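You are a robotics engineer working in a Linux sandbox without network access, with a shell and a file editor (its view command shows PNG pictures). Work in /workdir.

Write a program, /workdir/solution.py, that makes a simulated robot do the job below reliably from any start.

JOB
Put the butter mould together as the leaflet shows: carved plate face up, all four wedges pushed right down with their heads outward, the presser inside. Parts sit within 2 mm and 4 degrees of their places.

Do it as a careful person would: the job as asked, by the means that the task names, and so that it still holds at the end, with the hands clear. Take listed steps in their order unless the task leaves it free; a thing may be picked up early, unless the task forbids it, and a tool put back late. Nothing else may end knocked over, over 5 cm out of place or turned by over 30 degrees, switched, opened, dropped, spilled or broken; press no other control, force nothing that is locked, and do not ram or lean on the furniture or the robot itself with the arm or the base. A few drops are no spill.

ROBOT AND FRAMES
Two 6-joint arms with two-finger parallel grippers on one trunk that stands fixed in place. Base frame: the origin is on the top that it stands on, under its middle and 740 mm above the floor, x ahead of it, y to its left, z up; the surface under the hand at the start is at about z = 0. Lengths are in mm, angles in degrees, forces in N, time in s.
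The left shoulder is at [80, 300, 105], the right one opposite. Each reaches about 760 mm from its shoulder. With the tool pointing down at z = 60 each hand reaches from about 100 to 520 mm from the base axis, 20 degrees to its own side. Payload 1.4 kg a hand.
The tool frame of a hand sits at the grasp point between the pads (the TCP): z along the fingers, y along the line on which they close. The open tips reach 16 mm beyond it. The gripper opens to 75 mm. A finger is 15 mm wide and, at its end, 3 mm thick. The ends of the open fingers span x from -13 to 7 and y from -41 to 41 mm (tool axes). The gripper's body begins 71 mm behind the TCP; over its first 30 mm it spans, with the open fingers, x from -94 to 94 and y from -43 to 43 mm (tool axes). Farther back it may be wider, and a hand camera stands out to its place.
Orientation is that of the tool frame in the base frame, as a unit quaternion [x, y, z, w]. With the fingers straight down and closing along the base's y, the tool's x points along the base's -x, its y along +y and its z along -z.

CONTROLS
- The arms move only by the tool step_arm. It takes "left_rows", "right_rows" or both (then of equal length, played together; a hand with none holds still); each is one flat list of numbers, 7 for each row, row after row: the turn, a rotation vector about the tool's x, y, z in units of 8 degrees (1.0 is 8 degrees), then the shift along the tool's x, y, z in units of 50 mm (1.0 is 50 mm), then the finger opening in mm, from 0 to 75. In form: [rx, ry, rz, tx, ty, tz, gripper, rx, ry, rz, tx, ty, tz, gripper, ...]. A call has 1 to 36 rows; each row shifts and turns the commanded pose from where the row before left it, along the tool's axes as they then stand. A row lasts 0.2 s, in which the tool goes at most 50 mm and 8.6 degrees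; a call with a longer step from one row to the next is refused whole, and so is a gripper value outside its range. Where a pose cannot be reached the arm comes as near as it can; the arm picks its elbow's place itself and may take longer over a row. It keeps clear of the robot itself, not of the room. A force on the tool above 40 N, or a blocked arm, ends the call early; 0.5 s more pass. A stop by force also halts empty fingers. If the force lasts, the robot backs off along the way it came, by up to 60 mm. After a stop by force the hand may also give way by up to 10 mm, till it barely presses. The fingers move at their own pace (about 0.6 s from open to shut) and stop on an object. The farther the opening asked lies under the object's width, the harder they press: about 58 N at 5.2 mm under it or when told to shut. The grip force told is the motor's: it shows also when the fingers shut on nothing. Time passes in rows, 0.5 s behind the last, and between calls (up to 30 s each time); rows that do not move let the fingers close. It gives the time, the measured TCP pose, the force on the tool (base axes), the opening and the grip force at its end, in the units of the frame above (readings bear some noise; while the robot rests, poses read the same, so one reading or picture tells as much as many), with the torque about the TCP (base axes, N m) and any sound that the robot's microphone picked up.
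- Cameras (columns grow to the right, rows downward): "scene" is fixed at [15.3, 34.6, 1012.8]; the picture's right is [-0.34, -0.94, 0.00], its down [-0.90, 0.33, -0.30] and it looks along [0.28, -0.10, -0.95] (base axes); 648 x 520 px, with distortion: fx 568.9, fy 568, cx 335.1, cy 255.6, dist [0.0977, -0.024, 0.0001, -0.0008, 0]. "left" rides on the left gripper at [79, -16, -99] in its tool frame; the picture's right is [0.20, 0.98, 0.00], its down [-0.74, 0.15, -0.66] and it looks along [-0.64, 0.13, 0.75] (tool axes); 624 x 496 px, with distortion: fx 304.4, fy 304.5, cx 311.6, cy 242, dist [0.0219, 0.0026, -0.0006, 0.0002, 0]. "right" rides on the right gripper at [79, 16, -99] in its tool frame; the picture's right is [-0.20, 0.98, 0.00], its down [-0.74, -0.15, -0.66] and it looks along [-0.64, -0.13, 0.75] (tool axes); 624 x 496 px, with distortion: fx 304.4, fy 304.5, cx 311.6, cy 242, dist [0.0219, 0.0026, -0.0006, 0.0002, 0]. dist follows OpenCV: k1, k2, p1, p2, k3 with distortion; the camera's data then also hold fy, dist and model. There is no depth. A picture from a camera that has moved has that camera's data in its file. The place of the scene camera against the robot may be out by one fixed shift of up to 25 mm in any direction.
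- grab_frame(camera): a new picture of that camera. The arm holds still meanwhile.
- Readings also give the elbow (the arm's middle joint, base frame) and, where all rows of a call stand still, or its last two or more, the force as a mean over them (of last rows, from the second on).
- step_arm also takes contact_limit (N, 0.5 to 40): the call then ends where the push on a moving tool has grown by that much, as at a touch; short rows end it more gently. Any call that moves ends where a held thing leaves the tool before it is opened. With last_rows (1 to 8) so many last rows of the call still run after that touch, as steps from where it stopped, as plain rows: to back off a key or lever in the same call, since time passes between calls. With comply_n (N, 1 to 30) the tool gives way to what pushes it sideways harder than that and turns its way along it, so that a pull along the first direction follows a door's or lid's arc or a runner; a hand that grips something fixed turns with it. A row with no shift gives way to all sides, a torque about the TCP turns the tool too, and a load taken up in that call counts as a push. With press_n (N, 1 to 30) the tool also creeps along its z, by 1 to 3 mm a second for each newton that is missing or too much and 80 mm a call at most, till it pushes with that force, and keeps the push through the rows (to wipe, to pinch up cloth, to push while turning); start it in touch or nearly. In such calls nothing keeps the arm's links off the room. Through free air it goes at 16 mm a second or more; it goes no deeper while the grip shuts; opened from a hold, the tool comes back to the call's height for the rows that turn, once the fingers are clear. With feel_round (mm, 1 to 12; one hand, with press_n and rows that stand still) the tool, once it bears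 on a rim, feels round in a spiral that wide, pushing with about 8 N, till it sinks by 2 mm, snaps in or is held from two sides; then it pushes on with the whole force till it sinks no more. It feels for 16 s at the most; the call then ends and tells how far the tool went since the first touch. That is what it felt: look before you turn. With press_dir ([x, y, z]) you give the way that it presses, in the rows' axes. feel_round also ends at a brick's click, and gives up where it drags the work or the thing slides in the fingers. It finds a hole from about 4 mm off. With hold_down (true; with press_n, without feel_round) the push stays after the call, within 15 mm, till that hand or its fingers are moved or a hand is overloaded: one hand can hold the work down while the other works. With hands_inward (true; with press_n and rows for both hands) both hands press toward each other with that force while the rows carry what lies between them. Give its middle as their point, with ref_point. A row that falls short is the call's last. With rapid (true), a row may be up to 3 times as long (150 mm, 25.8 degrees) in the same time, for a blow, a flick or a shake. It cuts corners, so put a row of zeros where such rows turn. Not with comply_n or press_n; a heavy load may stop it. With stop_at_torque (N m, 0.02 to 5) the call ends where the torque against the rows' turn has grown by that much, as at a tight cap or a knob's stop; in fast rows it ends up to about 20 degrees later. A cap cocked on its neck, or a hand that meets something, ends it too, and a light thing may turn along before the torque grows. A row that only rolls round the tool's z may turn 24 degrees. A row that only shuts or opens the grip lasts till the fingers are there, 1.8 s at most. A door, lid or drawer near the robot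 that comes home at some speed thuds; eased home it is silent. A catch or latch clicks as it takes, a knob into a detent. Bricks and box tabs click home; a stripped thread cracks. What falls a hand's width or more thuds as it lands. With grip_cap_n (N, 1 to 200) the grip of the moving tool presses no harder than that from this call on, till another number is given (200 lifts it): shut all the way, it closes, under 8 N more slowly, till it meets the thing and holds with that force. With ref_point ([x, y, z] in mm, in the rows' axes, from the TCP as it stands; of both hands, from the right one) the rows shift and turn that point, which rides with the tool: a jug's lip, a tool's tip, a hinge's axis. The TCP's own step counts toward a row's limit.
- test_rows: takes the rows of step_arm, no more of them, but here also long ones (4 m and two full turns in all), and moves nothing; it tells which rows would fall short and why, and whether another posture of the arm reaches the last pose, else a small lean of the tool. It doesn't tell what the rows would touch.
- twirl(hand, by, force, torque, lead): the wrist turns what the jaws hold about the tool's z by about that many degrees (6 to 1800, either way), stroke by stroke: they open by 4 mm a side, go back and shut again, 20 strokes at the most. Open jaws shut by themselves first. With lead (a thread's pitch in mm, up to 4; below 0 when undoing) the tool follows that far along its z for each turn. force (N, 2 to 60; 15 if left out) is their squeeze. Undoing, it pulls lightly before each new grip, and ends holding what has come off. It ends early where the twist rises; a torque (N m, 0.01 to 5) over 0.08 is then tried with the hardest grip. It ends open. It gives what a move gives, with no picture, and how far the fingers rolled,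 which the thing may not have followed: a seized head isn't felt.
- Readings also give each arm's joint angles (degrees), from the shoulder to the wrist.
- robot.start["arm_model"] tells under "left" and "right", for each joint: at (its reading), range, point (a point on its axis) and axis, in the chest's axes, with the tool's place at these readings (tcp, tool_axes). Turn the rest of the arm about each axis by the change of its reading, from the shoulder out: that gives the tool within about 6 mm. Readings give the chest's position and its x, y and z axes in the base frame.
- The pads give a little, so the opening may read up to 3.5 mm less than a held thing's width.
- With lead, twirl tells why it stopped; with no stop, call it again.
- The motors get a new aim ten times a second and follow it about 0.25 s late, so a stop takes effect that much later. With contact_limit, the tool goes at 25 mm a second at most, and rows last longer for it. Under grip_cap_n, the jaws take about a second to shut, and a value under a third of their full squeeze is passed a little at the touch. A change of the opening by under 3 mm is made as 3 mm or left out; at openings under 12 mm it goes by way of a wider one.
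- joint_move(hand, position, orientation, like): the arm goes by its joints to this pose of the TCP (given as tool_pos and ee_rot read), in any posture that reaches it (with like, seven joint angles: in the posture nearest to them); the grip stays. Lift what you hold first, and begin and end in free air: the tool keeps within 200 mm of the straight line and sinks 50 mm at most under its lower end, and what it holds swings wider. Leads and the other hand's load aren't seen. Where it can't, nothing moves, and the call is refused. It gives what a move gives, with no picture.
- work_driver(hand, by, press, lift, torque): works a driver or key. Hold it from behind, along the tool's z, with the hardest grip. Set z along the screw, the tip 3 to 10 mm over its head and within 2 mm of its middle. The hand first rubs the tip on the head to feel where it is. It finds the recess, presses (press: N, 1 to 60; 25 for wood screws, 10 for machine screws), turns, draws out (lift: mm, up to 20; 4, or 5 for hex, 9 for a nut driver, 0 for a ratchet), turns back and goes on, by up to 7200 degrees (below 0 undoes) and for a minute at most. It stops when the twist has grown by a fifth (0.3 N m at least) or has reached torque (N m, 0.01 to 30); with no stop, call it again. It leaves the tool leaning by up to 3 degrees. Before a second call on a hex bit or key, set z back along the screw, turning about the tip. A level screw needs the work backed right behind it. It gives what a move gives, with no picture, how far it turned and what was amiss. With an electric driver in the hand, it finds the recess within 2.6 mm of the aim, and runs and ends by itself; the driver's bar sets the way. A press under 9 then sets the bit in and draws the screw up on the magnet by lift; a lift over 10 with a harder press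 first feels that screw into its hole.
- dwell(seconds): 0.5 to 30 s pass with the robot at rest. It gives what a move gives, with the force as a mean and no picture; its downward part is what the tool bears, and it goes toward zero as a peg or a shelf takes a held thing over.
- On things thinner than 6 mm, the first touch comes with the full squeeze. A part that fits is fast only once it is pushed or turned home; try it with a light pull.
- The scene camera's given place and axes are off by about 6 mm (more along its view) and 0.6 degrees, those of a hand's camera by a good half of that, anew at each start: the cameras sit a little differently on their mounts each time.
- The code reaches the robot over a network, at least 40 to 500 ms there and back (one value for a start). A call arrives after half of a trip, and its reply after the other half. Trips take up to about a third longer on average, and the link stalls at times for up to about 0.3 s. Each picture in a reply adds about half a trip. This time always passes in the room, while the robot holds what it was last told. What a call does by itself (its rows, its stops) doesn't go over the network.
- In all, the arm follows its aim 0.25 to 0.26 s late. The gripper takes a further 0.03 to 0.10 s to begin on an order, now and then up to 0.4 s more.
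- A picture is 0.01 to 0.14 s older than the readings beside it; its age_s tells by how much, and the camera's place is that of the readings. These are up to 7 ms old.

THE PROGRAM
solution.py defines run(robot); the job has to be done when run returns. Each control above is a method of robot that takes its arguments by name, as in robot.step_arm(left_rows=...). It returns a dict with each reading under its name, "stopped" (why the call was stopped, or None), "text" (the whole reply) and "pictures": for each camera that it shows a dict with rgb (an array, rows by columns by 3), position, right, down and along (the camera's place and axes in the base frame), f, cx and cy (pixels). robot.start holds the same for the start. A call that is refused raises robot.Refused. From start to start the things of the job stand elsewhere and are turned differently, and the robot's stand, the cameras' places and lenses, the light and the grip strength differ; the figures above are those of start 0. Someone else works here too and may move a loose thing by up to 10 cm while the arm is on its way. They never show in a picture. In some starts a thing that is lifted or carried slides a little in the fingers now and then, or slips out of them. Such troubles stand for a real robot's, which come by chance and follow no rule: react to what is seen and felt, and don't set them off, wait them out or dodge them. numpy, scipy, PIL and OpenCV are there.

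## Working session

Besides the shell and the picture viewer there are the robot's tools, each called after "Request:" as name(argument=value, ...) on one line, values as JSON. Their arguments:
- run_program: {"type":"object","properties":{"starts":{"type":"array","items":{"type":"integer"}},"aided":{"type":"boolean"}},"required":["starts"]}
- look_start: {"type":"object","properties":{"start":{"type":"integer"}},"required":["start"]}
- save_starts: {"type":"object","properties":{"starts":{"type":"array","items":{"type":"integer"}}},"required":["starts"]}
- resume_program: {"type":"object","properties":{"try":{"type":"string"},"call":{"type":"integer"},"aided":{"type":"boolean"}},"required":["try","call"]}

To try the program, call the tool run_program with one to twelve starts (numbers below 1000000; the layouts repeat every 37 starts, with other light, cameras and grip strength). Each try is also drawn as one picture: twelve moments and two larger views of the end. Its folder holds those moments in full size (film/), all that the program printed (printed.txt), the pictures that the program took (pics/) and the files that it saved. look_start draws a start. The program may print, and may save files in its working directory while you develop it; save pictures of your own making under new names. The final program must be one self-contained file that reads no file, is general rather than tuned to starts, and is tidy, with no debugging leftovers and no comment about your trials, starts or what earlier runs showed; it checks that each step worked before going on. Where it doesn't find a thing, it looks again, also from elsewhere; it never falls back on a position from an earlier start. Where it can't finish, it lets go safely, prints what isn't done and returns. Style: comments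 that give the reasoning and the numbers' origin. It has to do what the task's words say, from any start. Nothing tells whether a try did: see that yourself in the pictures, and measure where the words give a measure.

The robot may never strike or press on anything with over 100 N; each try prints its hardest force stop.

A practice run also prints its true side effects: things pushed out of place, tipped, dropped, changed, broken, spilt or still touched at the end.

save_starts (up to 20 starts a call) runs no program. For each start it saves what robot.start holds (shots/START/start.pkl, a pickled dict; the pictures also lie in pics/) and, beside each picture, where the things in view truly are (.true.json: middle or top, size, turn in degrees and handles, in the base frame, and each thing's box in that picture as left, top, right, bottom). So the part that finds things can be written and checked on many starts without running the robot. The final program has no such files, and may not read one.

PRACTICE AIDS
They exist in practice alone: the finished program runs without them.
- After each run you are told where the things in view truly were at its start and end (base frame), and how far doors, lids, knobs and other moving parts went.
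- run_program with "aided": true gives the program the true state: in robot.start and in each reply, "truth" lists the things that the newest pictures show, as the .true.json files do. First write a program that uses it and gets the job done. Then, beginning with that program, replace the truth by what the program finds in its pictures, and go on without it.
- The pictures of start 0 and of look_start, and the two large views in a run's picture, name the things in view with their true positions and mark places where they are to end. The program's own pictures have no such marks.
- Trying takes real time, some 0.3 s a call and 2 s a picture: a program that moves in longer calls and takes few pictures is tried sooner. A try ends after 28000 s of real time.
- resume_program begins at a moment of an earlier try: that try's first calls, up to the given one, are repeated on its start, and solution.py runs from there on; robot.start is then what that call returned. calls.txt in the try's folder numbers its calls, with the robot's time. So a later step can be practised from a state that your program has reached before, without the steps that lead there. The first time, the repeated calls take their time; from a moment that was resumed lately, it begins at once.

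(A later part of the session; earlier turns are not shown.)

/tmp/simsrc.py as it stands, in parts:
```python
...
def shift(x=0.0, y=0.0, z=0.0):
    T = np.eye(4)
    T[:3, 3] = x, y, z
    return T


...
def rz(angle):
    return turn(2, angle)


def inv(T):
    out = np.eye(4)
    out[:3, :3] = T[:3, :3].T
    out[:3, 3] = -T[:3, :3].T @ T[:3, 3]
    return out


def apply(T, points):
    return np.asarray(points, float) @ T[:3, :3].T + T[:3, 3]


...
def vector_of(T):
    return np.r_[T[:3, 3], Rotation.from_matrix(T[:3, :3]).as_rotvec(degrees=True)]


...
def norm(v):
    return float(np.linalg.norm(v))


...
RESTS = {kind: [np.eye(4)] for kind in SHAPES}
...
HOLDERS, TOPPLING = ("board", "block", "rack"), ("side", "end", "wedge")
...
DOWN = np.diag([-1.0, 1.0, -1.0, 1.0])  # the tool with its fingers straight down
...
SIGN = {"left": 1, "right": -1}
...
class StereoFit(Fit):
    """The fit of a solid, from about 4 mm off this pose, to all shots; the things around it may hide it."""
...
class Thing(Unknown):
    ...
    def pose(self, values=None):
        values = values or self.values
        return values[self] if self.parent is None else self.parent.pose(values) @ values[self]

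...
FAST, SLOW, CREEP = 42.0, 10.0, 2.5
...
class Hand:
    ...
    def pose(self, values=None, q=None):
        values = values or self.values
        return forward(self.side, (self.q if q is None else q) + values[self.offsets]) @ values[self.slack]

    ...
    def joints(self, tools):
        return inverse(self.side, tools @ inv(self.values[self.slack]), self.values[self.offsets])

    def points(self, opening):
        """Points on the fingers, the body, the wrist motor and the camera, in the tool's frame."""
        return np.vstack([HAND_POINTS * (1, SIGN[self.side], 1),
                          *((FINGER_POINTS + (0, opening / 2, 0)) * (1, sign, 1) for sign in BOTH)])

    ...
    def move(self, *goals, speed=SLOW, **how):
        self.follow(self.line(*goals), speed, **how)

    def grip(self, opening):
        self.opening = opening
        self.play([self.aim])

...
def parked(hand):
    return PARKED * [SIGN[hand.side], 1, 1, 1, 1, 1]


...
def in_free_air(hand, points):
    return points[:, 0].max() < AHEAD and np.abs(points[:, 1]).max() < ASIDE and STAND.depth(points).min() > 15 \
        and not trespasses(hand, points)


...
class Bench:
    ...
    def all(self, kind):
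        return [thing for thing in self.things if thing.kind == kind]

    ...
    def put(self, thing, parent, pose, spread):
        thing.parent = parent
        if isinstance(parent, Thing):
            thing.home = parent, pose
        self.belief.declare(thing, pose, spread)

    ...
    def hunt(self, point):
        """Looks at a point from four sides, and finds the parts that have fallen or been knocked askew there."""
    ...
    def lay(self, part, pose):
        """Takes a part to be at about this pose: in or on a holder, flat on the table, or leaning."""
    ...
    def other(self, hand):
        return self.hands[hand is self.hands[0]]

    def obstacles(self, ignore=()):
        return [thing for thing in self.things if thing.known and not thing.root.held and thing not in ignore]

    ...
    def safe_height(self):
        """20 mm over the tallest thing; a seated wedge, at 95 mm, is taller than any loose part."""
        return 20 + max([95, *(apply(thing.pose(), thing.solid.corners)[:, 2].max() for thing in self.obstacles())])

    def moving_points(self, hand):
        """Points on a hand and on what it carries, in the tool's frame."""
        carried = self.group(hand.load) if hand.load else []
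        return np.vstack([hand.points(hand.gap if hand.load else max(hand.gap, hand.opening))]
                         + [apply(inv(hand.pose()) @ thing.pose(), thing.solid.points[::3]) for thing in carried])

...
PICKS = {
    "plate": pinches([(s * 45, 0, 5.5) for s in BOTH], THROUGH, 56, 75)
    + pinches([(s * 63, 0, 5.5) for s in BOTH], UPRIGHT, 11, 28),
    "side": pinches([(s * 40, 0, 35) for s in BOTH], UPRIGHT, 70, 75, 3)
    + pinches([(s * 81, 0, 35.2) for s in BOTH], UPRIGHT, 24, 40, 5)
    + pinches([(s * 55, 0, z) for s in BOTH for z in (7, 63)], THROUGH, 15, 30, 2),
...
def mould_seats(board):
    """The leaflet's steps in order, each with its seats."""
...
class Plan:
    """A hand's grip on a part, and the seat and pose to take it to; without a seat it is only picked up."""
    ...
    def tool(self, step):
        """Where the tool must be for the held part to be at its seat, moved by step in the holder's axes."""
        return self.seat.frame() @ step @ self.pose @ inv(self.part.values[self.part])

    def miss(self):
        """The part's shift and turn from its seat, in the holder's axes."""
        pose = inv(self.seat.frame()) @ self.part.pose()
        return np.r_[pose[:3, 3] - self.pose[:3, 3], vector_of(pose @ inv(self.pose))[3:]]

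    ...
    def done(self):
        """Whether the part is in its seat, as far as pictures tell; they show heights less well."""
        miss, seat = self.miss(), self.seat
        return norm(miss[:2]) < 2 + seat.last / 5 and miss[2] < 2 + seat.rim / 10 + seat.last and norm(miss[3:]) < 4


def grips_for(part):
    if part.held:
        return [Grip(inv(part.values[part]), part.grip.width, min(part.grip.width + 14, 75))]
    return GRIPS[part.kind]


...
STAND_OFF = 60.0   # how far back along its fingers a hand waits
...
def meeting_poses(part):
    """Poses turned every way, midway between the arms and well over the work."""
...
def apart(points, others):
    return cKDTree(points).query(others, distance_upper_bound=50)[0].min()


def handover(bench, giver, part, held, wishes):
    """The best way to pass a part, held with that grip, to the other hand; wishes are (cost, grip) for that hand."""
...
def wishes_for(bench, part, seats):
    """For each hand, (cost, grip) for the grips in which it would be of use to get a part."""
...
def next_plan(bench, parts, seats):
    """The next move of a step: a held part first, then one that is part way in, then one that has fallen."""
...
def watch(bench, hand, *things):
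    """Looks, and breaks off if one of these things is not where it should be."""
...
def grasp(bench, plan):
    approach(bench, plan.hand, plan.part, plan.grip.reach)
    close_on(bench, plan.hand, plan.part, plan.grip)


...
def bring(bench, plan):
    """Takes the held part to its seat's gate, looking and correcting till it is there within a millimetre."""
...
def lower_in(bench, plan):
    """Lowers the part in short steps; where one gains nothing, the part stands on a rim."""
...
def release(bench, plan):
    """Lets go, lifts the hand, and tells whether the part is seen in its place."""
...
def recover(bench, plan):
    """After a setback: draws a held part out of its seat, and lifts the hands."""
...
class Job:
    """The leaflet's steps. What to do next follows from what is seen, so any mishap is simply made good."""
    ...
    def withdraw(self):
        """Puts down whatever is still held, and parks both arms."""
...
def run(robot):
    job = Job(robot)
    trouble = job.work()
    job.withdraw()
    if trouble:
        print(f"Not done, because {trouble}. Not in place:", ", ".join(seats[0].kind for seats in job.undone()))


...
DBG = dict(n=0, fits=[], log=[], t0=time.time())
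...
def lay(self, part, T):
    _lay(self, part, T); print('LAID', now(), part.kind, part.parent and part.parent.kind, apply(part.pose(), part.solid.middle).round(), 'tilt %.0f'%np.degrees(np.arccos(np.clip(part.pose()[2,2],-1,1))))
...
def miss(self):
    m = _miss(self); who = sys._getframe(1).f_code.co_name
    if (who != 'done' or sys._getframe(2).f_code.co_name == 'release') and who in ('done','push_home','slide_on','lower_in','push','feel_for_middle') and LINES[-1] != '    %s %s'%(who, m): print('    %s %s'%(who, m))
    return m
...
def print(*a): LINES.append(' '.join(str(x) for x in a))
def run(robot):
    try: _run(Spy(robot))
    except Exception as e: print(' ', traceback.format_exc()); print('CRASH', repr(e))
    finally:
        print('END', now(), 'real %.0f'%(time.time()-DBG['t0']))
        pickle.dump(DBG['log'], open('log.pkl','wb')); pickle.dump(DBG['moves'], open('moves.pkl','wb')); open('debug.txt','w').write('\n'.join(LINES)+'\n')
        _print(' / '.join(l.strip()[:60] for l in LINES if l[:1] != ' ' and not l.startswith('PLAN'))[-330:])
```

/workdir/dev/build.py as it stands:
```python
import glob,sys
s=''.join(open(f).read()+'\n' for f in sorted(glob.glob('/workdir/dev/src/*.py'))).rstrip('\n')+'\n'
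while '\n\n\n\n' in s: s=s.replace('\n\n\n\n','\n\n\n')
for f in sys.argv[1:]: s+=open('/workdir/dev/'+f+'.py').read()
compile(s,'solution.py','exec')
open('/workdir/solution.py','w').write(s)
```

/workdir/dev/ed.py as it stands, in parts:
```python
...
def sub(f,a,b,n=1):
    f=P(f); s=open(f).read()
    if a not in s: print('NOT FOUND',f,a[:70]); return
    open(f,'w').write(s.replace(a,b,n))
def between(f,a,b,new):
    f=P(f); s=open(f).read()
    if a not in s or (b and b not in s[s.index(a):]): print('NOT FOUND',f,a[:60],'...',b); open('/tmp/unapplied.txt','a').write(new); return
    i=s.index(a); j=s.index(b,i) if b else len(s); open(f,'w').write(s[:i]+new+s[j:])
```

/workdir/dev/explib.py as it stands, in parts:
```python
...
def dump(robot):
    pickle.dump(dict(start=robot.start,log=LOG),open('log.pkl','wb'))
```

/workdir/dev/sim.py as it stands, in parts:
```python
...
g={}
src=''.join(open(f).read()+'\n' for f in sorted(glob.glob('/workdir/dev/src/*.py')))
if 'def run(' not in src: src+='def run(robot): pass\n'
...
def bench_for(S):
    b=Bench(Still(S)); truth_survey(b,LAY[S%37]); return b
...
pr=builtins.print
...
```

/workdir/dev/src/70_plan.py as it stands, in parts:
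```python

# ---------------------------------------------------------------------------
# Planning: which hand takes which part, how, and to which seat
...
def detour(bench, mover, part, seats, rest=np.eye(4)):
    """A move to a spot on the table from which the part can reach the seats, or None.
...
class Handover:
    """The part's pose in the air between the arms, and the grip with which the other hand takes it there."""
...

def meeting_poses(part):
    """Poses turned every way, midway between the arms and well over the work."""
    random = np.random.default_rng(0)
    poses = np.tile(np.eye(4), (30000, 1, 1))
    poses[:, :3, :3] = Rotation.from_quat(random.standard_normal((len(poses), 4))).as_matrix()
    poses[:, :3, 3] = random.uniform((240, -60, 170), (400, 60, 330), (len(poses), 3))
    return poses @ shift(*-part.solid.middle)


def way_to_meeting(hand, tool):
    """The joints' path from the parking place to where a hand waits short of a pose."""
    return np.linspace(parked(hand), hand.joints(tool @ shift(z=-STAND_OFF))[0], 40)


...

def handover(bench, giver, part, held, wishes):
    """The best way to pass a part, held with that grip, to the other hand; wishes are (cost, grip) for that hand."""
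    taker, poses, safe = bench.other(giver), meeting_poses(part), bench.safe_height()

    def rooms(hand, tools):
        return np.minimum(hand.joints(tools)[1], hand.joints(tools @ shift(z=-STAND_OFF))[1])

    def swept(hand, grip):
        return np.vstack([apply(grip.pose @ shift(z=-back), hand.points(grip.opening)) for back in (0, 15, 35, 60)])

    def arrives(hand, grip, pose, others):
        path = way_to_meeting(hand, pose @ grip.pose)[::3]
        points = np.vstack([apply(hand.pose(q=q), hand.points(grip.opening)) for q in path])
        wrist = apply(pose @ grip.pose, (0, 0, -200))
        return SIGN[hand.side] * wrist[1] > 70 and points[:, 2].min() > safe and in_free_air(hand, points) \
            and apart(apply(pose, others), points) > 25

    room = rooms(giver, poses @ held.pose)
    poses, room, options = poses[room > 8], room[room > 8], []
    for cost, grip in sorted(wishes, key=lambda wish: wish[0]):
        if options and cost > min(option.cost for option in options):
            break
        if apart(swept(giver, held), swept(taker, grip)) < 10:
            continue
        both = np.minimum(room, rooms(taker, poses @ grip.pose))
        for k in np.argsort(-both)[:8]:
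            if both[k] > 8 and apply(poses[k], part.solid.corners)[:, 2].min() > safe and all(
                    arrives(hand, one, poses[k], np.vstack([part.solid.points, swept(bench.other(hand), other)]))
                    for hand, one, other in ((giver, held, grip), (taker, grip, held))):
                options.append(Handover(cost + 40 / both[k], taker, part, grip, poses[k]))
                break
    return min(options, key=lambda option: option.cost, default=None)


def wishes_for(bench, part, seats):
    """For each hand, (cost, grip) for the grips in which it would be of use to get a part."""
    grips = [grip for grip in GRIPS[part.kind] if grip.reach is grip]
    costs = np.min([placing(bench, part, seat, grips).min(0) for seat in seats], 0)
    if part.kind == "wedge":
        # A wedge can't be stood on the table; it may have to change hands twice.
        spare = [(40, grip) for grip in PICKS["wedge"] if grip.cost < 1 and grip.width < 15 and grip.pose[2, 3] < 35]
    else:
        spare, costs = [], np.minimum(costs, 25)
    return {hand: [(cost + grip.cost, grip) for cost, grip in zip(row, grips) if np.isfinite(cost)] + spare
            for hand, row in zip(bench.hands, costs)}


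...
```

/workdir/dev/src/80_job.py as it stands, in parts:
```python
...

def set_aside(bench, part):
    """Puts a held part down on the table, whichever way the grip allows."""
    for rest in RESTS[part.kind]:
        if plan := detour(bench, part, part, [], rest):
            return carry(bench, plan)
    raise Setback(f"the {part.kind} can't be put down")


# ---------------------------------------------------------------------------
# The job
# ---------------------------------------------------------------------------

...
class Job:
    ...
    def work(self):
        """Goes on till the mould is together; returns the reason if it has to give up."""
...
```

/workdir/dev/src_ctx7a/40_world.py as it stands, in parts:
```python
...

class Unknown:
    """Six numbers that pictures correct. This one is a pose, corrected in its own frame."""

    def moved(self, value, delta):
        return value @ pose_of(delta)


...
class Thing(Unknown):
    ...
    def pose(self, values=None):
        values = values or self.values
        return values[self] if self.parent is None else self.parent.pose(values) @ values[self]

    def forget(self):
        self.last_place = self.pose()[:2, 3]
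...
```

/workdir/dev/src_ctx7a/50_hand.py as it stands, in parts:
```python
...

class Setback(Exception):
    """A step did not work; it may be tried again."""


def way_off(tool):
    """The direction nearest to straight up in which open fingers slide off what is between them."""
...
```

```bash
cd /workdir && cat > dev/state.py <<'E'
import sys; sys.path.insert(0,'/workdir/dev')
from sim import *
def bench_at(run,n):
    """A bench with the things as the log of a run has them at look n."""
    S=int(run.split('start')[1]); log=pickle.load(open(f'/workdir/runs/{run}/log.pkl','rb')); L=log[n]
    b=bench_for(S%37); steps=mould_seats(b.board)
    for h in b.hands:
        prev=[l for l in log[:n+1] if l['side']==h.side]
        if prev: b.values[h.offsets]=prev[-1]['offsets']; b.values[h.mount]=prev[-1]['mount']
        h.q=parked(h)
    hand=b.hands[L['side']=='right']; hand.q=L['q']; hand.gap=L['gap']; b.values[hand.slack]=np.eye(4)
    b.values[hand.slack]=inv(hand.pose())@L['camera']@inv(L['mount'])
    for t in b.things: t.parent=None; b.values.pop(t,None)
    todo=sorted(L['things'],key=lambda t:t[0] not in HOLDERS)
    for k,T,held in todo:
        t=[t for t in b.all(k) if not t.known][0]
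        if held: b.put(t,hand,inv(hand.pose())@T,0); hand.load=t
        elif k in HOLDERS: b.put(t,None,T,0)
        else:
            b.lay(t,T)
            for seats in steps:
                for s in seats:
                    if s.kind==k and any(Plan(0,None,t,None,s,p).done() for p in s.poses): t.seat=s
    return b,hand,steps
E
cat > /tmp/a.py <<'E'
import sys; sys.path.insert(0,'/workdir/dev')
from state import *
b,hand,steps=bench_at('021_start34',43); part=hand.load
part.grip=min(PICKS['side'],key=lambda g:norm(g.pose-inv(b.values[part])))
seats=[s for s in steps[1] if all(p.seat is not s for p in b.all('side'))]
w=wishes_for(b,part,seats)[b.other(hand)]; pr(len(w),sorted(c for c,g in w)[:10])
for held in (part.grip,grips_for(part)[0]):
    pr(held.opening,handover(b,hand,part,held,w))
    sw=lambda h,g: np.vstack([apply(g.pose @ shift(z=-back), h.points(g.opening)) for back in (0, 15, 35, 60)])
    pr(sorted(round(apart(sw(hand,held),sw(b.other(hand),g)),1) for c,g in w)[::-1][:10])
E
python3 /tmp/a.py
```

```text
44 [np.float64(0.5541986603253316), np.float64(0.5541986603253316), np.float64(0.5550146930864289), np.float64(0.5550146930864289), np.float64(0.6933821667151516), np.float64(0.6933821667151516), np.float64(0.7037367308347522), np.float64(0.7037367308347522), np.float64(0.967916793336842), np.float64(0.9679167933368422)]
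40 None
[np.float64(inf), np.float64(inf), np.float64(inf), np.float64(inf), np.float64(inf), np.float64(inf), np.float64(inf), np.float64(inf), np.float64(inf), np.float64(inf)]
38 None
[np.float64(inf), np.float64(inf), np.float64(inf), np.float64(inf), np.float64(inf), np.float64(inf), np.float64(inf), np.float64(inf), np.float64(inf), np.float64(inf)]
```

```bash
cd /workdir && cat >> /tmp/a.py <<'E'
pr(vector_of(part.grip.pose), vector_of(inv(b.values[part])), b.safe_height())
poses=meeting_poses(part); taker=b.other(hand); held=part.grip
def rooms(hand, tools): return np.minimum(hand.joints(tools)[1], hand.joints(tools @ shift(z=-STAND_OFF))[1])
room=rooms(hand,poses@held.pose); poses,room=poses[room>8],room[room>8]; pr(len(poses))
for c,g in sorted(w,key=lambda w:w[0])[::3]:
    both=np.minimum(room,rooms(taker,poses@g.pose)); k=np.argsort(-both)[:8]
    pr(round(c,1),vector_of(g.pose).round(),(both>8).sum(),both[k].round(),[int(apply(poses[i],part.solid.corners)[:,2].min()) for i in k],[int(apply(poses[i]@held.pose,(0,0,-200))[1]) for i in k],[int(apply(poses[i]@g.pose,(0,0,-200))[1]) for i in k])
E
python3 /tmp/a.py | tail -18
```

```text
[np.float64(inf), np.float64(inf), np.float64(inf), np.float64(inf), np.float64(inf), np.float64(inf), np.float64(inf), np.float64(inf), np.float64(inf), np.float64(inf)]
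[ 81.    -6.    35.2    0.   127.28 127.28] [ 80.9   -6.98  34.99  -0.38 126.93 127.58] 115
2476
0.6 [-15.   0.  60.   0. 175.   0.] 4 [ 9.  9.  9.  8.  3.  2. -4. -7.] [108, 113, 93, 88, 180, 120, 82, 87] [172, 216, 206, 203, 187, 259, 228, 270] [-7, 4, 27, -11, -12, 14, 52, 49]
0.6 [ 15.  -0.  60. 180.  -0.   0.] 50 [28. 25. 22. 22. 21. 21. 20. 20.] [94, 135, 83, 148, 127, 150, 145, 109] [60, 105, -42, 68, 104, 47, 61, 36] [-187, -109, -251, -211, -163, -169, -192, -221]
0.7 [ -15.    0.   60.   -0. -175.   -0.] 0 [ 7.  1. -3. -8. -9. -9. -9. -9.] [88, 108, 90, 164, 120, 117, 101, 154] [203, 172, -54, 77, 259, 23, -16, 136] [12, 12, -171, -191, 35, -189, -213, -126]
1.0 [-15.   0.  60.   0. 165.   0.] 6 [15. 10. 10.  9.  9.  8.  7.  7.] [82, 180, 93, 108, 113, 88, 117, 87] [228, 187, 206, 172, 216, 203, 191, 270] [40, -32, 1, -29, -19, -35, -12, 32]
1.4 [-15.   0.  60.   0. 160.   0.] 8 [16. 11. 10. 10. 10.  9.  9.  8.] [82, 117, 180, 93, 87, 108, 113, 88] [228, 191, 187, 206, 270, 172, 216, 203] [34, -23, -43, -11, 24, -40, -31, -47]
1.5 [ 15.  -0.  60. 178.  -0.  23.] 29 [28. 21. 20. 17. 17. 16. 16. 16.] [94, 127, 109, 205, 87, 112, 70, 133] [60, 104, 36, 252, 270, 246, 2, 143] [-172, -151, -215, 18, 47, 21, -177, -25]
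2.3 [ -15.    0.   60.   -0. -160.   -0.] 0 [ 5.  1.  0. -0. -3. -3. -4. -5.] [164, 124, 114, 154, 168, 194, 275, 157] [77, 198, -75, 136, 26, 179, 188, 153] [-183, -54, -89, -125, -181, -95, -92, -77]
2.6 [  15.   -0.   60. -174.    0.   47.] 202 [39. 35. 33. 32. 32. 31. 31. 30.] [134, 116, 151, 154, 149, 170, 169, 150] [37, 4, 37, 19, 102, 46, 3, 124] [-189, -233, -179, -189, -119, -202, -213, -129]
3.3 [ -15.    0.   60.   -0. -150.   -0.] 1 [ 8.  8.  4.  1.  1.  0.  0. -1.] [164, 124, 154, 132, 194, 158, 237, 275] [77, 198, 136, 149, 179, 105, 199, 188] [-171, -49, -121, -115, -93, -159, -71, -90]
3.4 [  15.   -0.   60. -172.    0.   54.] 242 [41. 35. 35. 35. 35. 33. 33. 33.] [134, 116, 187, 149, 150, 222, 173, 170] [37, 4, 86, 102, 124, 75, 71, 73] [-194, -237, -172, -126, -132, -197, -190, -148]
4.3 [-15.   0.  60.   0. 140.   0.] 24 [17. 16. 14. 14. 13. 13. 13. 12.] [102, 82, 125, 106, 72, 87, 107, 127] [216, 228, 236, 207, 244, 270, 246, 200] [8, 8, -30, -21, 28, -6, -9, -47]
4.8 [ 15.  -0.  60. 169.  -0.  62.] 74 [26. 24. 24. 22. 20. 20. 20. 19.] [115, 87, 114, 223, 108, 205, 238, 215] [271, 270, 185, 203, 177, 205, 156, 222] [16, 7, -47, -53, -40, -18, -73, -43]
6.6 [-15.   0.  60.   0. 130.   0.] 31 [25. 19. 16. 14. 14. 14. 14. 13.] [102, 139, 82, 125, 106, 107, 72, 91] [216, 221, 228, 236, 207, 246, 244, 192] [-8, -32, -4, -46, -45, -22, 9, -18]
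7.9 [  15.   -0.   60. -160.    0.   83.] 382 [46. 46. 46. 44. 42. 40. 40. 39.] [136, 157, 151, 138, 173, 183, 181, 179] [29, 35, 80, 64, 71, 63, 44, 74] [-221, -224, -172, -155, -191, -166, -162, -151]
35.6 [-15.   0.  60.   0. 115.   0.] 37 [24. 23. 19. 19. 18. 17. 16. 15.] [102, 179, 139, 100, 179, 148, 80, 91] [216, 151, 221, 242, 264, 178, 171, 192] [-31, -113, -51, -14, -12, -63, -76, -32]
```

```bash
cd /workdir && python3 - <<'E'
import sys; sys.path.insert(0,'dev')
from ed import *
between('70_plan.py','def meeting_poses','def way_to_meeting','''def meeting_poses(part, safe):
    """Poses turned every way, midway between the arms and over the safe height."""
    random = np.random.default_rng(0)
    poses = np.tile(np.eye(4), (40000, 1, 1))
    poses[:, :3, :3] = Rotation.from_quat(random.standard_normal((len(poses), 4))).as_matrix()
    poses[:, :3, 3] = random.uniform((240, -70, 160), (400, 70, 340), (len(poses), 3))
    poses = poses @ shift(*-part.solid.middle)
    return poses[(poses[:, 2, :3] @ part.solid.corners.T).min(1) + poses[:, 2, 3] > safe]


''')
between('70_plan.py','def handover(','def wishes_for','''def handover(bench, giver, part, held, wishes):
    """The best way to pass a part, held with that grip, to the other hand; wishes are (cost, grip) for that hand."""
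    taker, safe = bench.other(giver), bench.safe_height()
    # Margins shrink once the part is held, so that what was planned stays possible with the grip as it came out.
    margin = 0.5 if part.held else 1.0

    def rooms(hand, tools):
        """How far the joints stay from their limits, where the wrist is on its own side and over the work."""
        wrists = tools[:, :3, 3] - 200 * tools[:, :3, 2]
        return np.minimum(hand.joints(tools)[1], hand.joints(tools @ shift(z=-STAND_OFF))[1]) \\
            * (SIGN[hand.side] * wrists[:, 1] > 60 + 10 * margin) * (wrists[:, 2] > safe + 50)

    def swept(hand, grip):
        return np.vstack([apply(grip.pose @ shift(z=-back), hand.points(grip.opening)) for back in (0, 15, 35, 60)])

    def arrives(hand, grip, pose, others):
        path = way_to_meeting(hand, pose @ grip.pose)[::3]
        points = np.vstack([apply(hand.pose(q=q), hand.points(grip.opening)) for q in path])
        return points[:, 2].min() > safe and in_free_air(hand, points) \\
            and apart(apply(pose, others), points) > 25 * margin

    poses, options = meeting_poses(part, safe), []
    room = rooms(giver, poses @ held.pose)
    poses, room = poses[room > 8 * margin], room[room > 8 * margin]
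    for cost, grip in sorted(wishes, key=lambda wish: wish[0]):
        if options and cost > min(option.cost for option in options):
            break
        if apart(swept(giver, held), swept(taker, grip)) < 10 * margin:
            continue
        both = np.minimum(room, rooms(taker, poses @ grip.pose))
        for k in np.argsort(-both)[:int(8 / margin ** 2)]:
            if both[k] > 8 * margin and all(
                    arrives(hand, one, poses[k], np.vstack([part.solid.points, swept(bench.other(hand), other)]))
                    for hand, one, other in ((giver, held, grip), (taker, grip, held))):
                options.append(Handover(cost + 40 / both[k], taker, part, grip, poses[k]))
                break
    return min(options, key=lambda option: option.cost, default=None)


''')
between('80_job.py','def set_aside','# ------','''def set_aside(bench, part):
    """Puts a held part down on the table: as it would rest there, or else as it hangs under the hand."""
    hanging = DOWN @ bench.values[part]
    hanging = shift(z=-apply(DOWN, bench.moving_points(part.parent))[:, 2].min()) @ hanging
    for rest in [rest @ rz(half) for half in (0, 180) for rest in RESTS[part.kind]] + [hanging]:
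        if plan := detour(bench, part, part, [], rest):
            return carry(bench, plan)
    raise Setback(f"the {part.kind} can't be put down")


''')
sub('50_hand.py','''class Setback(Exception):
    """A step did not work; it may be tried again."""


''','')
sub('40_world.py','class Unknown:','''class Setback(Exception):
    """A step did not work; it may be tried again."""


class Unknown:''')
sub('40_world.py','''        values = values or self.values
        return values[self] if''','''        values = values or self.values
        if self not in values:
            raise Setback(f"the {self.kind} is not where it was")
        return values[self] if''')
E
cat >> /tmp/a.py <<'E'
E
sed -i '/^pr(vector_of(part.grip.pose)/,$d' /tmp/a.py; cat >> /tmp/a.py <<'E'
h=handover(b,hand,part,grips_for(part)[0],w); pr(h.cost,vector_of(h.pose))
carry=lambda b,p: pr('aside',vector_of(p.pose),p.cost)
import sim; sim.__dict__['carry']=carry
set_aside(b,part)
E
python3 /tmp/a.py | cut -c1-150
```

```text
44 [np.float64(0.5541986603253316), np.float64(0.5541986603253316), np.float64(0.5550146930864289), np.float64(0.5550146930864289), np.float64(0.69338
40 <sim.Handover object at 0x7f548bee1d30>
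[np.float64(inf), np.float64(inf), np.float64(inf), np.float64(inf), np.float64(inf), np.float64(inf), np.float64(inf), np.float64(inf), np.float64(in
38 <sim.Handover object at 0x7f549d3ed400>
[np.float64(inf), np.float64(inf), np.float64(inf), np.float64(inf), np.float64(inf), np.float64(inf), np.float64(inf), np.float64(inf), np.float64(in
2.3747209434755274 [ 285.47   87.57  150.4     2.08   65.1  -143.12]
aside [149.   125.25   8.99 -90.29   0.04  -0.27] 0.34569890834105244
```

```bash
cd /workdir && cat > dev/pexp.py <<'E'

# ===== presser experiment =====
RES = []
def measure(job, tag):
    bench = job.bench; p = bench.all('presser')[0]; got = []
    def so(shots, point):
        f = StereoFit(shots, p.solid, p.pose(), bench.obstacles([p])); DBG['fits'] = []
        got.append((inv(bench.board.pose()) @ f.pose)[:3, 3])
    bench.sort_out = so; bench.hunt(bench.board.pose()[:2, 3]); del bench.sort_out
    T = DBG['truth']; b = [t for t in T if 'board' in t['name']]; q = [t for t in T if 'presser' in t['name']]
    tr = ((np.array(q[0]['centre']) - b[0]['centre']) @ bench.board.pose()[:3, :3])[:2] if b and q else np.full(2, np.nan)
    RES.append((tag, bench.values[p][:2, 3].copy(), got[0][:2], tr)); print('  MEASURED', *RES[-1]); pickle.dump(RES, open('pres.pkl', 'wb'))
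def servo(bench, plan, height):
    for _ in range(3):
        plan.hand.move(plan.tool(shift(z=height)), settle=True)
        watch(bench, plan.hand, plan.part, bench.board); print('    servo', plan.miss())
        if norm(plan.miss()[:2]) < 0.6: break
_feel = feel_for_middle
def trial(job, tag):
    global feel_for_middle
    bench = job.bench; p = bench.all('presser')[0]; plan = next_plan(bench, [p], [p.seat]); hand = plan.hand
    grasp(bench, plan)
    if tag == 'D':
        servo(bench, plan, plan.miss()[2] + 2.5)
    else:
        hand.move(plan.tool(shift(*plan.seat.hover)), speed=2 * CREEP, shaking=True); bring(bench, plan)
        if tag == 'B':
            feel_for_middle = lambda plan, height: (servo(bench, plan, height + 1), (0, 0))[1]
            lower_in(bench, plan)
        else:
            feel_for_middle = lambda plan, height: (0, 0)
            lower_in(bench, plan); servo(bench, plan, plan.miss()[2] + 3.5)
    release(bench, plan); measure(job, tag)
def _run(robot):
    job = Job(robot); job.inspect = lambda: None
    print('TROUBLE', job.work()); measure(job, 'A')
    for tag in 'CDBDCDBD':
        try: trial(job, tag)
        except Setback as e: print('TRIAL FAILED', tag, e); recover(job.bench, None); job.work()
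    job.withdraw()
E
python3 dev/build.py debug pexp
```

```text
(no output)
```

Request:
run_program(starts=[35,36,0,2,3,4,5,7], aided=true)

```text
start 35: the program ran to its end; ended at 1428 s after 693 calls; force stops 0; side effects: none; picture: runs/022_start35/film.png
truly, at the start (base frame, mm): mould board middle [388.0, -50.0, 12.0], turned 93.0 degrees; carved plate middle [296.0, -329.0, 6.0], turned 106.0 degrees; mould side middle [232.0, 237.0, 43.0], turned -101.0 degrees; arched mould end middle [334.0, 218.0, 46.0], turned -11.0 degrees; wedge middle [445.0, -264.0, 43.0], turned -93.0 degrees; wedge middle [443.0, -302.0, 43.0], turned -93.0 degrees; mould side middle [283.0, 227.0, 43.0], turned -101.0 degrees; arched mould end middle [385.0, 208.0, 46.0], turned -11.0 degrees; wedge middle [441.0, -340.0, 43.0], turned -93.0 degrees; wedge middle [439.0, -378.0, 43.0], turned -93.0 degrees; butter presser middle [427.0, -505.0, 42.0], turned 35.0 degrees; wedge block middle [442.0, -317.0, 15.0], turned -93.0 degrees; drying rack middle [309.0, 223.0, 10.0], turned -11.0 degrees; butter mould leaflet middle [640.0, -26.0, 133.0], turned -85.0 degrees
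truly, at the end (base frame, mm): mould board middle [388.0, -50.0, 12.0], turned 93.0 degrees; mould side middle [351.0, -51.0, 46.0], turned -87.0 degrees; arched mould end middle [391.0, -127.0, 54.0], turned -87.0 degrees; wedge middle [429.0, -142.0, 57.0], turned -87.0 degrees; wedge middle [355.0, -146.0, 57.0], turned -87.0 degrees; mould side middle [424.0, -48.0, 46.0], turned -87.0 degrees; arched mould end middle [383.0, 29.0, 54.0], turned 93.0 degrees; wedge middle [346.0, 44.0, 57.0], turned 93.0 degrees; wedge middle [420.0, 47.0, 57.0], turned 93.0 degrees; butter presser middle [388.0, -49.0, 69.0], turned 93.0 degrees; drying rack middle [308.0, 223.0, 10.0], turned -11.0 degrees; wedge block middle [442.0, -318.0, 15.0], turned -92.0 degrees
rub wedge 4 z 38.1 / rub wedge 7 z 38.2 / rub wedge 10 z 38.2 / rub wedge 13 z 38.4 / TROUBLE None / END c693 t1428 real 1442

start 36: the program ran to its end; ended at 1142 s after 649 calls; force stops 0; side effects: none; picture: runs/022_start36/film.png
truly, at the start (base frame, mm): mould board middle [259.0, 147.0, 12.0], turned 24.0 degrees; carved plate middle [264.0, -90.0, 6.0], turned 50.0 degrees; mould side middle [231.0, 421.0, 43.0], turned -126.0 degrees; arched mould end middle [315.0, 359.0, 46.0], turned -36.0 degrees; wedge middle [409.0, -61.0, 43.0], turned -77.0 degrees; wedge middle [417.0, -99.0, 43.0], turned -77.0 degrees; mould side middle [273.0, 390.0, 43.0], turned -126.0 degrees; arched mould end middle [357.0, 329.0, 46.0], turned -36.0 degrees; wedge middle [425.0, -136.0, 43.0], turned -77.0 degrees; wedge middle [434.0, -173.0, 43.0], turned -77.0 degrees; butter presser middle [284.0, -310.0, 42.0], turned -24.0 degrees; drying rack middle [294.0, 375.0, 10.0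], turned -36.0 degrees; wedge block middle [421.0, -114.0, 15.0], turned -77.0 degrees; butter mould leaflet middle [608.0, 44.0, 133.0], turned -89.0 degrees
truly, at the end (base frame, mm): mould board middle [259.0, 146.0, 12.0], turned 24.0 degrees; mould side middle [243.0, 180.0, 46.0], turned -156.0 degrees; arched mould end middle [187.0, 114.0, 54.0], turned -155.0 degrees; wedge middle [329.0, 219.0, 57.0], turned 25.0 degrees; wedge middle [360.0, 153.0, 57.0], turned 25.0 degrees; mould side middle [274.0, 113.0, 46.0], turned -155.0 degrees; arched mould end middle [329.0, 179.0, 54.0], turned -155.0 degrees; wedge middle [156.0, 141.0, 57.0], turned -155.0 degrees; wedge middle [187.0, 73.0, 57.0], turned -155.0 degrees; butter presser middle [259.0, 147.0, 69.0], turned 25.0 degrees; drying rack middle [294.0, 375.0, 10.0], turned -36.0 degrees
rub side 4 z 2.7 / rub side 7 z 2.8 / rub side 10 z 2.8 / SETBACK c182 t327 the wedge has gone down beside its seat / TROUBLE None / END c649 t1142 real 1305

start 0: the program ran to its end; ended at 1450 s after 707 calls; force stops 0; side effects: none; picture: runs/022_start0/film.png
truly, at the start (base frame, mm): mould board middle [394.0, -61.0, 12.0], turned -89.0 degrees; carved plate middle [241.0, -296.0, 6.0], turned -157.0 degrees; mould side middle [305.0, 231.0, 43.0], turned -104.0 degrees; arched mould end middle [406.0, 205.0, 46.0], turned -14.0 degrees; wedge middle [396.0, -298.0, 43.0], turned -73.0 degrees; wedge middle [407.0, -335.0, 43.0], turned -73.0 degrees; mould side middle [356.0, 218.0, 43.0], turned -104.0 degrees; arched mould end middle [457.0, 192.0, 46.0], turned -14.0 degrees; wedge middle [418.0, -371.0, 43.0], turned -73.0 degrees; wedge middle [429.0, -408.0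, 43.0], turned -73.0 degrees; butter presser middle [484.0, -521.0, 42.0], turned -156.0 degrees; wedge block middle [411.0, -350.0, 15.0], turned -73.0 degrees; drying rack middle [381.0, 212.0, 10.0], turned -14.0 degrees; butter mould leaflet middle [670.0, -96.0, 133.0], turned -92.0 degrees
truly, at the end (base frame, mm): mould board middle [395.0, -61.0, 12.0], turned -89.0 degrees; mould side middle [358.0, -61.0, 46.0], turned -89.0 degrees; arched mould end middle [395.0, -138.0, 54.0], turned -89.0 degrees; wedge middle [433.0, -155.0, 57.0], turned -89.0 degrees; wedge middle [359.0, -156.0, 57.0], turned -89.0 degrees; mould side middle [431.0, -60.0, 46.0], turned 91.0 degrees; arched mould end middle [394.0, 18.0, 54.0], turned 91.0 degrees; wedge middle [357.0, 34.0, 57.0], turned 91.0 degrees; wedge middle [430.0, 35.0, 57.0], turned 91.0 degrees; butter presser middle [393.0, -60.0, 69.0], turned -90.0 degrees; wedge block middle [410.0, -350.0, 15.0], turned -73.0 degrees; drying rack middle [381.0, 212.0, 10.0], turned -14.0 degrees
rub side 4 z 5.6 / rub side 4 z 11.2 / rub wedge 4 z 36.6 / rub wedge 7 z 36.8 / rub wedge 10 z 37.0 / rub wedge 13 z 36.9 / rub wedge 4 z 38.0 / rub wedge 7 z 38.0 / rub wedge 10 z 38.4 / rub wedge 13 z 38.6 / TROUBLE None / END c707 t1450 real 1476

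start 2: the program ran to its end; ended at 1308 s after 616 calls; force stops 0; side effects: none; picture: runs/022_start2/film.png
truly, at the start (base frame, mm): mould board middle [294.0, 173.0, 12.0], turned 78.0 degrees; carved plate middle [320.0, -100.0, 6.0], turned -93.0 degrees; mould side middle [171.0, 472.0, 43.0], turned -99.0 degrees; arched mould end middle [274.0, 456.0, 46.0], turned -9.0 degrees; wedge middle [433.0, -57.0, 43.0], turned -82.0 degrees; wedge middle [438.0, -95.0, 43.0], turned -82.0 degrees; mould side middle [223.0, 464.0, 43.0], turned -99.0 degrees; arched mould end middle [325.0, 448.0, 46.0], turned -9.0 degrees; wedge middle [443.0, -132.0, 43.0], turned -82.0 degrees; wedge middle [448.0, -170.0, 43.0], turned -82.0 degrees; butter presser middle [255.0, -327.0, 42.0], turned -121.0 degrees; drying rack middle [248.0, 460.0, 10.0], turned -9.0 degrees; wedge block middle [440.0, -110.0, 15.0], turned -82.0 degrees
truly, at the end (base frame, mm): mould board middle [294.0, 173.0, 12.0], turned 78.0 degrees; mould side middle [258.0, 181.0, 46.0], turned 78.0 degrees; arched mould end middle [310.0, 250.0, 54.0], turned -102.0 degrees; wedge middle [277.0, 274.0, 57.0], turned 78.0 degrees; wedge middle [349.0, 259.0, 57.0], turned 78.0 degrees; mould side middle [330.0, 166.0, 46.0], turned -102.0 degrees; arched mould end middle [278.0, 97.0, 54.0], turned -102.0 degrees; wedge middle [239.0, 88.0, 57.0], turned -102.0 degrees; wedge middle [311.0, 73.0, 57.0], turned -102.0 degrees; butter presser middle [294.0, 174.0, 69.0], turned -102.0 degrees; drying rack middle [248.0, 460.0, 10.0], turned -9.0 degrees; wedge block middle [441.0, -110.0, 15.0], turned -81.0 degrees
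TROUBLE None / END c616 t1308 real 1299

start 3: the program ran to its end; ended at 1515 s after 717 calls; force stops 0; side effects: none; picture: runs/022_start3/film.png
truly, at the start (base frame, mm): mould board middle [302.0, 185.0, 12.0], turned 29.0 degrees; carved plate middle [238.0, -60.0, 6.0], turned 55.0 degrees; mould side middle [204.0, 462.0, 43.0], turned -79.0 degrees; arched mould end middle [306.0, 482.0, 46.0], turned 11.0 degrees; wedge middle [554.0, -71.0, 43.0], turned -108.0 degrees; wedge middle [542.0, -107.0, 43.0], turned -108.0 degrees; mould side middle [255.0, 472.0, 43.0], turned -79.0 degrees; arched mould end middle [357.0, 492.0, 46.0], turned 11.0 degrees; wedge middle [530.0, -143.0, 43.0], turned -108.0 degrees; wedge middle [519.0, -179.0, 43.0], turned -108.0 degrees; butter presser middle [393.0, -288.0, 42.0], turned 93.0 degrees; drying rack middle [280.0, 477.0, 10.0], turned 11.0 degrees; wedge block middle [537.0, -122.0, 15.0], turned -108.0 degrees
truly, at the end (base frame, mm): mould board middle [302.0, 184.0, 12.0], turned 29.0 degrees; mould side middle [320.0, 152.0, 46.0], turned -151.0 degrees; arched mould end middle [234.0, 147.0, 54.0], turned -151.0 degrees; wedge middle [367.0, 263.0, 57.0], turned 29.0 degrees; wedge middle [403.0, 198.0, 57.0], turned 29.0 degrees; mould side middle [284.0, 217.0, 46.0], turned -151.0 degrees; arched mould end middle [370.0, 222.0, 54.0], turned -151.0 degrees; wedge middle [201.0, 171.0, 57.0], turned -151.0 degrees; wedge middle [237.0, 106.0, 57.0], turned -151.0 degrees; butter presser middle [302.0, 186.0, 69.0], turned -151.0 degrees; drying rack middle [280.0, 477.0, 10.0], turned 11.0 degrees
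rub side 4 z 9.2 / rub side 7 z 2.9 / rub side 10 z 2.9 / rub side 13 z 4.5 / SETBACK c77 t203 the side does not go in / rub side 4 z 5.6 / TROUBLE None / END c717 t1515 real 1582

start 4: the program ran to its end; ended at 2812 s after 1024 calls; force stops 0; side effects: none; picture: runs/022_start4/film.png
truly, at the start (base frame, mm): mould board middle [309.0, -60.0, 12.0], turned -29.0 degrees; carved plate middle [362.0, -331.0, 6.0], turned -110.0 degrees; mould side middle [289.0, 263.0, 43.0], turned -93.0 degrees; arched mould end middle [393.0, 256.0, 46.0], turned -3.0 degrees; wedge middle [457.0, -273.0, 43.0], turned -76.0 degrees; wedge middle [466.0, -310.0, 43.0], turned -76.0 degrees; mould side middle [341.0, 260.0, 43.0], turned -93.0 degrees; arched mould end middle [444.0, 253.0, 46.0], turned -3.0 degrees; wedge middle [475.0, -347.0, 43.0], turned -76.0 degrees; wedge middle [484.0, -384.0, 43.0], turned -76.0 degrees; butter presser middle [332.0, -494.0, 42.0], turned 171.0 degrees; drying rack middle [367.0, 258.0, 10.0], turned -3.0 degrees; wedge block middle [470.0, -325.0, 15.0], turned -76.0 degrees; butter mould leaflet middle [643.0, -90.0, 133.0], turned -91.0 degrees
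truly, at the end (base frame, mm): mould board middle [309.0, -60.0, 12.0], turned -29.0 degrees; mould side middle [327.0, -28.0, 46.0], turned -29.0 degrees; arched mould end middle [377.0, -98.0, 54.0], turned -29.0 degrees; wedge middle [243.0, 18.0, 57.0], turned 151.0 degrees; wedge middle [208.0, -47.0, 57.0], turned 151.0 degrees; mould side middle [291.0, -93.0, 46.0], turned -29.0 degrees; arched mould end middle [240.0, -23.0, 54.0], turned 151.0 degrees; wedge middle [410.0, -74.0, 57.0], turned -29.0 degrees; wedge middle [374.0, -138.0, 57.0], turned -29.0 degrees; butter presser middle [308.0, -61.0, 69.0], turned -29.0 degrees; drying rack middle [367.0, 258.0, 10.0], turned -3.0 degrees; wedge block middle [470.0, -325.0, 15.0], turned -76.0 degrees
be seen / LAID c779 t2208 plate board [312. -65.  72.] tilt 15 / SETBACK c779 t2208 no hand can move the plate / SETBACK c781 t2222 no hand can move the plate / SETBACK c783 t2227 no hand can move the plate / SETBACK c785 t2232 no hand can move the plate / SETBACK c787 t2238 no hand can move the plate / END c1024 t2812 real 2378

start 5: the program ran to its end; ended at 1112 s after 639 calls; force stops 0; side effects: none; picture: runs/022_start5/film.png
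truly, at the start (base frame, mm): mould board middle [247.0, 363.0, 12.0], turned -98.0 degrees; carved plate middle [389.0, 123.0, 6.0], turned -123.0 degrees; mould side middle [163.0, 680.0, 43.0], turned -101.0 degrees; arched mould end middle [265.0, 660.0, 46.0], turned -11.0 degrees; wedge middle [502.0, 149.0, 43.0], turned -65.0 degrees; wedge middle [518.0, 115.0, 43.0], turned -65.0 degrees; mould side middle [214.0, 670.0, 43.0], turned -101.0 degrees; arched mould end middle [316.0, 651.0, 46.0], turned -11.0 degrees; wedge middle [534.0, 80.0, 43.0], turned -65.0 degrees; wedge middle [550.0, 45.0, 43.0], turned -65.0 degrees; butter presser middle [327.0, -60.0, 42.0], turned 31.0 degrees; butter mould leaflet middle [610.0, 429.0, 133.0], turned -83.0 degrees; wedge block middle [525.0, 100.0, 15.0], turned -65.0 degrees; drying rack middle [240.0, 665.0, 10.0], turned -11.0 degrees
truly, at the end (base frame, mm): mould board middle [247.0, 363.0, 12.0], turned -98.0 degrees; mould side middle [211.0, 368.0, 46.0], turned -98.0 degrees; arched mould end middle [237.0, 286.0, 54.0], turned -98.0 degrees; wedge middle [198.0, 274.0, 57.0], turned -98.0 degrees; wedge middle [271.0, 264.0, 57.0], turned -98.0 degrees; mould side middle [284.0, 358.0, 46.0], turned -98.0 degrees; arched mould end middle [258.0, 440.0, 54.0], turned -98.0 degrees; wedge middle [224.0, 462.0, 57.0], turned 82.0 degrees; wedge middle [297.0, 452.0, 57.0], turned 82.0 degrees; butter presser middle [247.0, 363.0, 69.0], turned 82.0 degrees; drying rack middle [239.0, 665.0, 10.0], turned -11.0 degrees; butter mould leaflet middle [610.0, 429.0, 133.0], turned -83.0 degrees
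FORGET c12 t38 board [239.33 363.83   0.  ] / rub side 4 z 2.7 / rub wedge 4 z 38.4 / rub wedge 7 z 38.9 / TROUBLE None / END c639 t1112 real 1275

start 7: the program ran to its end; ended at 677 s after 232 calls; force stops 0; side effects: none; picture: runs/022_start7/film.png
truly, at the start (base frame, mm): mould board middle [298.0, 170.0, 12.0], turned -142.0 degrees; carved plate middle [292.0, -83.0, 6.0], turned 62.0 degrees; mould side middle [243.0, 510.0, 43.0], turned -107.0 degrees; arched mould end middle [342.0, 480.0, 46.0], turned -17.0 degrees; wedge middle [458.0, -77.0, 43.0], turned -89.0 degrees; wedge middle [459.0, -115.0, 43.0], turned -89.0 degrees; mould side middle [293.0, 495.0, 43.0], turned -107.0 degrees; arched mould end middle [392.0, 464.0, 46.0], turned -17.0 degrees; wedge middle [459.0, -153.0, 43.0], turned -89.0 degrees; wedge middle [460.0, -191.0, 43.0], turned -89.0 degrees; butter presser middle [264.0, -331.0, 42.0], turned 163.0 degrees; drying rack middle [317.0, 487.0, 10.0], turned -17.0 degrees; wedge block middle [459.0, -131.0, 15.0], turned -89.0 degrees; butter mould leaflet middle [627.0, 93.0, 133.0], turned -97.0 degrees
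truly, at the end (base frame, mm): mould board middle [298.0, 170.0, 12.0], turned -142.0 degrees; carved plate middle [298.0, 170.0, 22.0], turned -141.0 degrees; mould side middle [275.0, 198.0, 46.0], turned -141.0 degrees; arched mould end middle [336.0, 482.0, 47.0], turned -17.0 degrees; wedge middle [458.0, -77.0, 43.0], turned -89.0 degrees; wedge middle [459.0, -115.0, 43.0], turned -89.0 degrees; mould side middle [320.0, 141.0, 46.0], turned -141.0 degrees; arched mould end middle [368.0, 461.0, 43.0], turned -17.0 degrees; wedge middle [459.0, -153.0, 43.0], turned -89.0 degrees; wedge middle [460.0, -191.0, 43.0], turned -89.0 degrees; butter presser middle [264.0, -331.0, 42.0], turned 163.0 degrees; drying rack middle [317.0, 487.0, 10.0], turned -17.0 degrees; butter mould leaflet middle [627.0, 93.0, 133.0], turned -97.0 degrees; wedge block middle [459.0, -131.0, 15.0], turned -89.0 degrees
13 no hand can move the end / SETBACK c216 t628 no hand can move the end / SETBACK c218 t633 no hand can move the end / SETBACK c220 t638 no hand can move the end / SETBACK c222 t643 no hand can move the end / TROUBLE no hand can move the end / CRASH AttributeError("'NoneType' object has no attribute 'po / END c232 t676 real 675
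```

```bash
cd /workdir && cat > /tmp/ps.py <<'E'
import pickle,glob,sys,numpy as np
np.set_printoptions(suppress=True,precision=2,linewidth=200)
R=[r for f in glob.glob('/workdir/runs/'+sys.argv[1]+'/pres.pkl') for r in pickle.load(open(f,'rb'))]
for tag in sorted({r[0] for r in R}):
    K,S,T=(np.array([r[i] for r in R if r[0]==tag]) for i in (1,2,3))
    print(tag,len(K),'rms kalman',np.sqrt((K**2).mean(0)),'stereo',np.sqrt((S**2).mean(0)),'truth',np.sqrt(np.nanmean(T**2,0)),'norms',np.sort(np.linalg.norm(S,axis=1)).round(1))
K,S,T=(np.array([r[i] for r in R]) for i in (1,2,3)); ok=np.isfinite(T[:,0])
print('K-T',(K-T)[ok].std(0),'S-T',(S-T)[ok].std(0),'K-S',(K-S).std(0),'slope',(K*T)[ok].sum(0)/(K*K)[ok].sum(0),(S*T)[ok].sum(0)/(S*S)[ok].sum(0))
E
python3 /tmp/ps.py "022_*"; grep -h "servo\|MEASURED\|done\|down" runs/022_start2/debug.txt | tail -50
```

```text
A 8 rms kalman [ 90.68 118.75] stereo [119.9  131.03] truth [115.61 134.74] norms [  0.4   0.5   0.6   0.8   0.8   0.8   0.9 502.3]
B 14 rms kalman [0.58 0.48] stereo [0.6  0.55] truth [0.81 0.52] norms [0.1 0.3 0.4 0.4 0.6 0.6 0.7 0.7 0.7 0.7 0.9 1.  1.  1.8]
C 13 rms kalman [0.4  0.61] stereo [0.55 0.66] truth [0.82 0.88] norms [0.4 0.4 0.5 0.5 0.6 0.7 0.7 0.8 0.9 0.9 1.1 1.3 1.4]
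D 28 rms kalman [0.5  0.79] stereo [0.53 0.84] truth [0.75 1.05] norms [0.  0.2 0.3 0.3 0.4 0.4 0.4 0.5 0.6 0.7 0.8 0.8 0.8 0.9 0.9 0.9 0.9 1.  1.1 1.1 1.2 1.3 1.3 1.5 1.5 1.6 1.6 1.7]
K-T [ 8.84 89.59] S-T [1.57 1.35] K-S [10.33 88.3 ] slope [ 1.27 -1.13] [0.96 1.03]
  down c170 t356 [ 0.11  0.11 15.26  0.02  0.08  0.16] [ 0.4 -0.4  0.1]
    done [ 0.16  0.77  0.04 -0.03 -0.71  0.06]
  down c196 t403 [-0.13 -0.68 12.44 -0.15 -0.19  0.1 ] [0.3 1.3 0.3]
    done [-0.14  0.61  0.15  0.2  -0.2   0.5 ]
  down c224 t461 [ 0.88 -0.05 15.66 -0.02 -0.14  0.17] [0.2 0.6 0.4]
    done [-0.01 -0.23 -0.79 -0.17  0.31  0.52]
  down c249 t510 [-0.48  0.28 16.16  0.05 -0.01  0.04] [ 0.8 -0.3  0.4]
    done [-0.05 -0.24 -0.63 -0.09  0.11 -0.06]
  down c332 t654 [-0.07 -0.52  1.56 -0.09  0.21  0.01] [-0.7 -1.5  0.3]
    done [-0.14  0.86  0.12  0.15  0.44 -0.27]
  MEASURED A [-0.49  0.8 ] [-0.55  0.7 ] [-1.22  0.72]
  down c368 t740 [ 0.37  0.31  0.51  0.14  0.05 -0.03] [ 0.  -0.1 -0.1]
    servo [-1.27 -0.58  3.69 -0.07  0.07  0.02]
    servo [-0.55 -0.55  3.57 -0.13  0.14  0.08]
    servo [-0.07 -0.25  4.53  0.05 -0.02  0.16]
    done [-0.06 -0.4   0.12  0.38 -0.02  0.1 ]
  MEASURED C [-0.11 -0.71] [-0.1  -0.75] [-0.97 -0.25]
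    servo [-0.36 -0.31  0.64  0.01  0.05  0.08]
    done [-0.44 -0.58  0.18  0.4  -0.05  0.13]
  MEASURED D [-0.49 -0.91] [-0.53 -0.94] [-0.97 -0.25]
    servo [-1.07 -0.74  7.44  0.06  0.08  0.17]
    servo [-0.32 -0.58  9.2  -0.14 -0.06 -0.03]
    servo [-0.21  0.03  8.42 -0.02  0.15  0.12]
  down c440 t903 [-0.05 -0.12  0.48  0.1  -0.03 -0.22] [-0.7 -0.2 -0.1]
    done [ 0.29 -0.56  0.07  0.43 -0.05 -0.2 ]
  MEASURED B [ 0.27 -0.96] [ 0.23 -1.  ] [ 0.25 -0.97]
    servo [-0.99 -0.13  0.62  0.34  0.29 -0.11]
    servo [ 0.75  0.07  0.84  0.13 -0.03 -0.09]
    servo [ 0.12 -0.62  1.7  -0.16  0.1   0.16]
    done [ 0.13 -0.63  0.19  0.44 -0.06  0.4 ]
  MEASURED D [ 0.1  -0.98] [ 0.07 -0.94] [ 0.25 -0.97]
  down c504 t1047 [ 0.28  0.09  0.45  0.24 -0.06  0.04] [0.5 0.5 1. ]
    servo [-1.59 -0.72  3.88  0.09  0.08  0.2 ]
    servo [-0.08  0.01  4.05  0.02 -0.02  0.04]
    done [-0.13 -0.34  0.31  0.42 -0.09 -0.04]
  MEASURED C [-0.13 -0.58] [-0.14 -0.6 ] [-0.97 -0.25]
    servo [-0.84 -0.26  1.    0.48  0.22 -0.28]
    servo [ 0.63 -0.2   0.49 -0.03 -0.    0.12]
    servo [-0.56 -0.65  1.05 -0.08  0.28  0.11]
    done [-0.48 -0.99  0.15  0.42 -0.06  0.14]
  MEASURED D [-0.47 -1.22] [-0.48 -1.22] [-0.72 -1.22]
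    servo [-1.35 -0.11  8.94 -0.    0.16  0.29]
    servo [ 0.54 -0.49  8.95  0.16  0.1  -0.36]
    servo [-1.16 -0.86  8.78 -0.04 -0.01  0.27]
  down c579 t1212 [ 0.01 -0.35  0.56 -0.05 -0.14  0.06] [1.1 0.3 0.4]
    done [-0.11 -0.5   0.22  0.45 -0.1   0.24]
  MEASURED B [-0.1  -0.73] [-0.08 -0.73] [-0.97 -0.25]
    servo [-0.4  -0.15  0.37  0.31  0.29  0.2 ]
    done [-0.28 -0.5   0.28  0.39 -0.07  0.19]
  MEASURED D [-0.29 -0.71] [-0.35 -0.69] [-0.97 -0.25]
```

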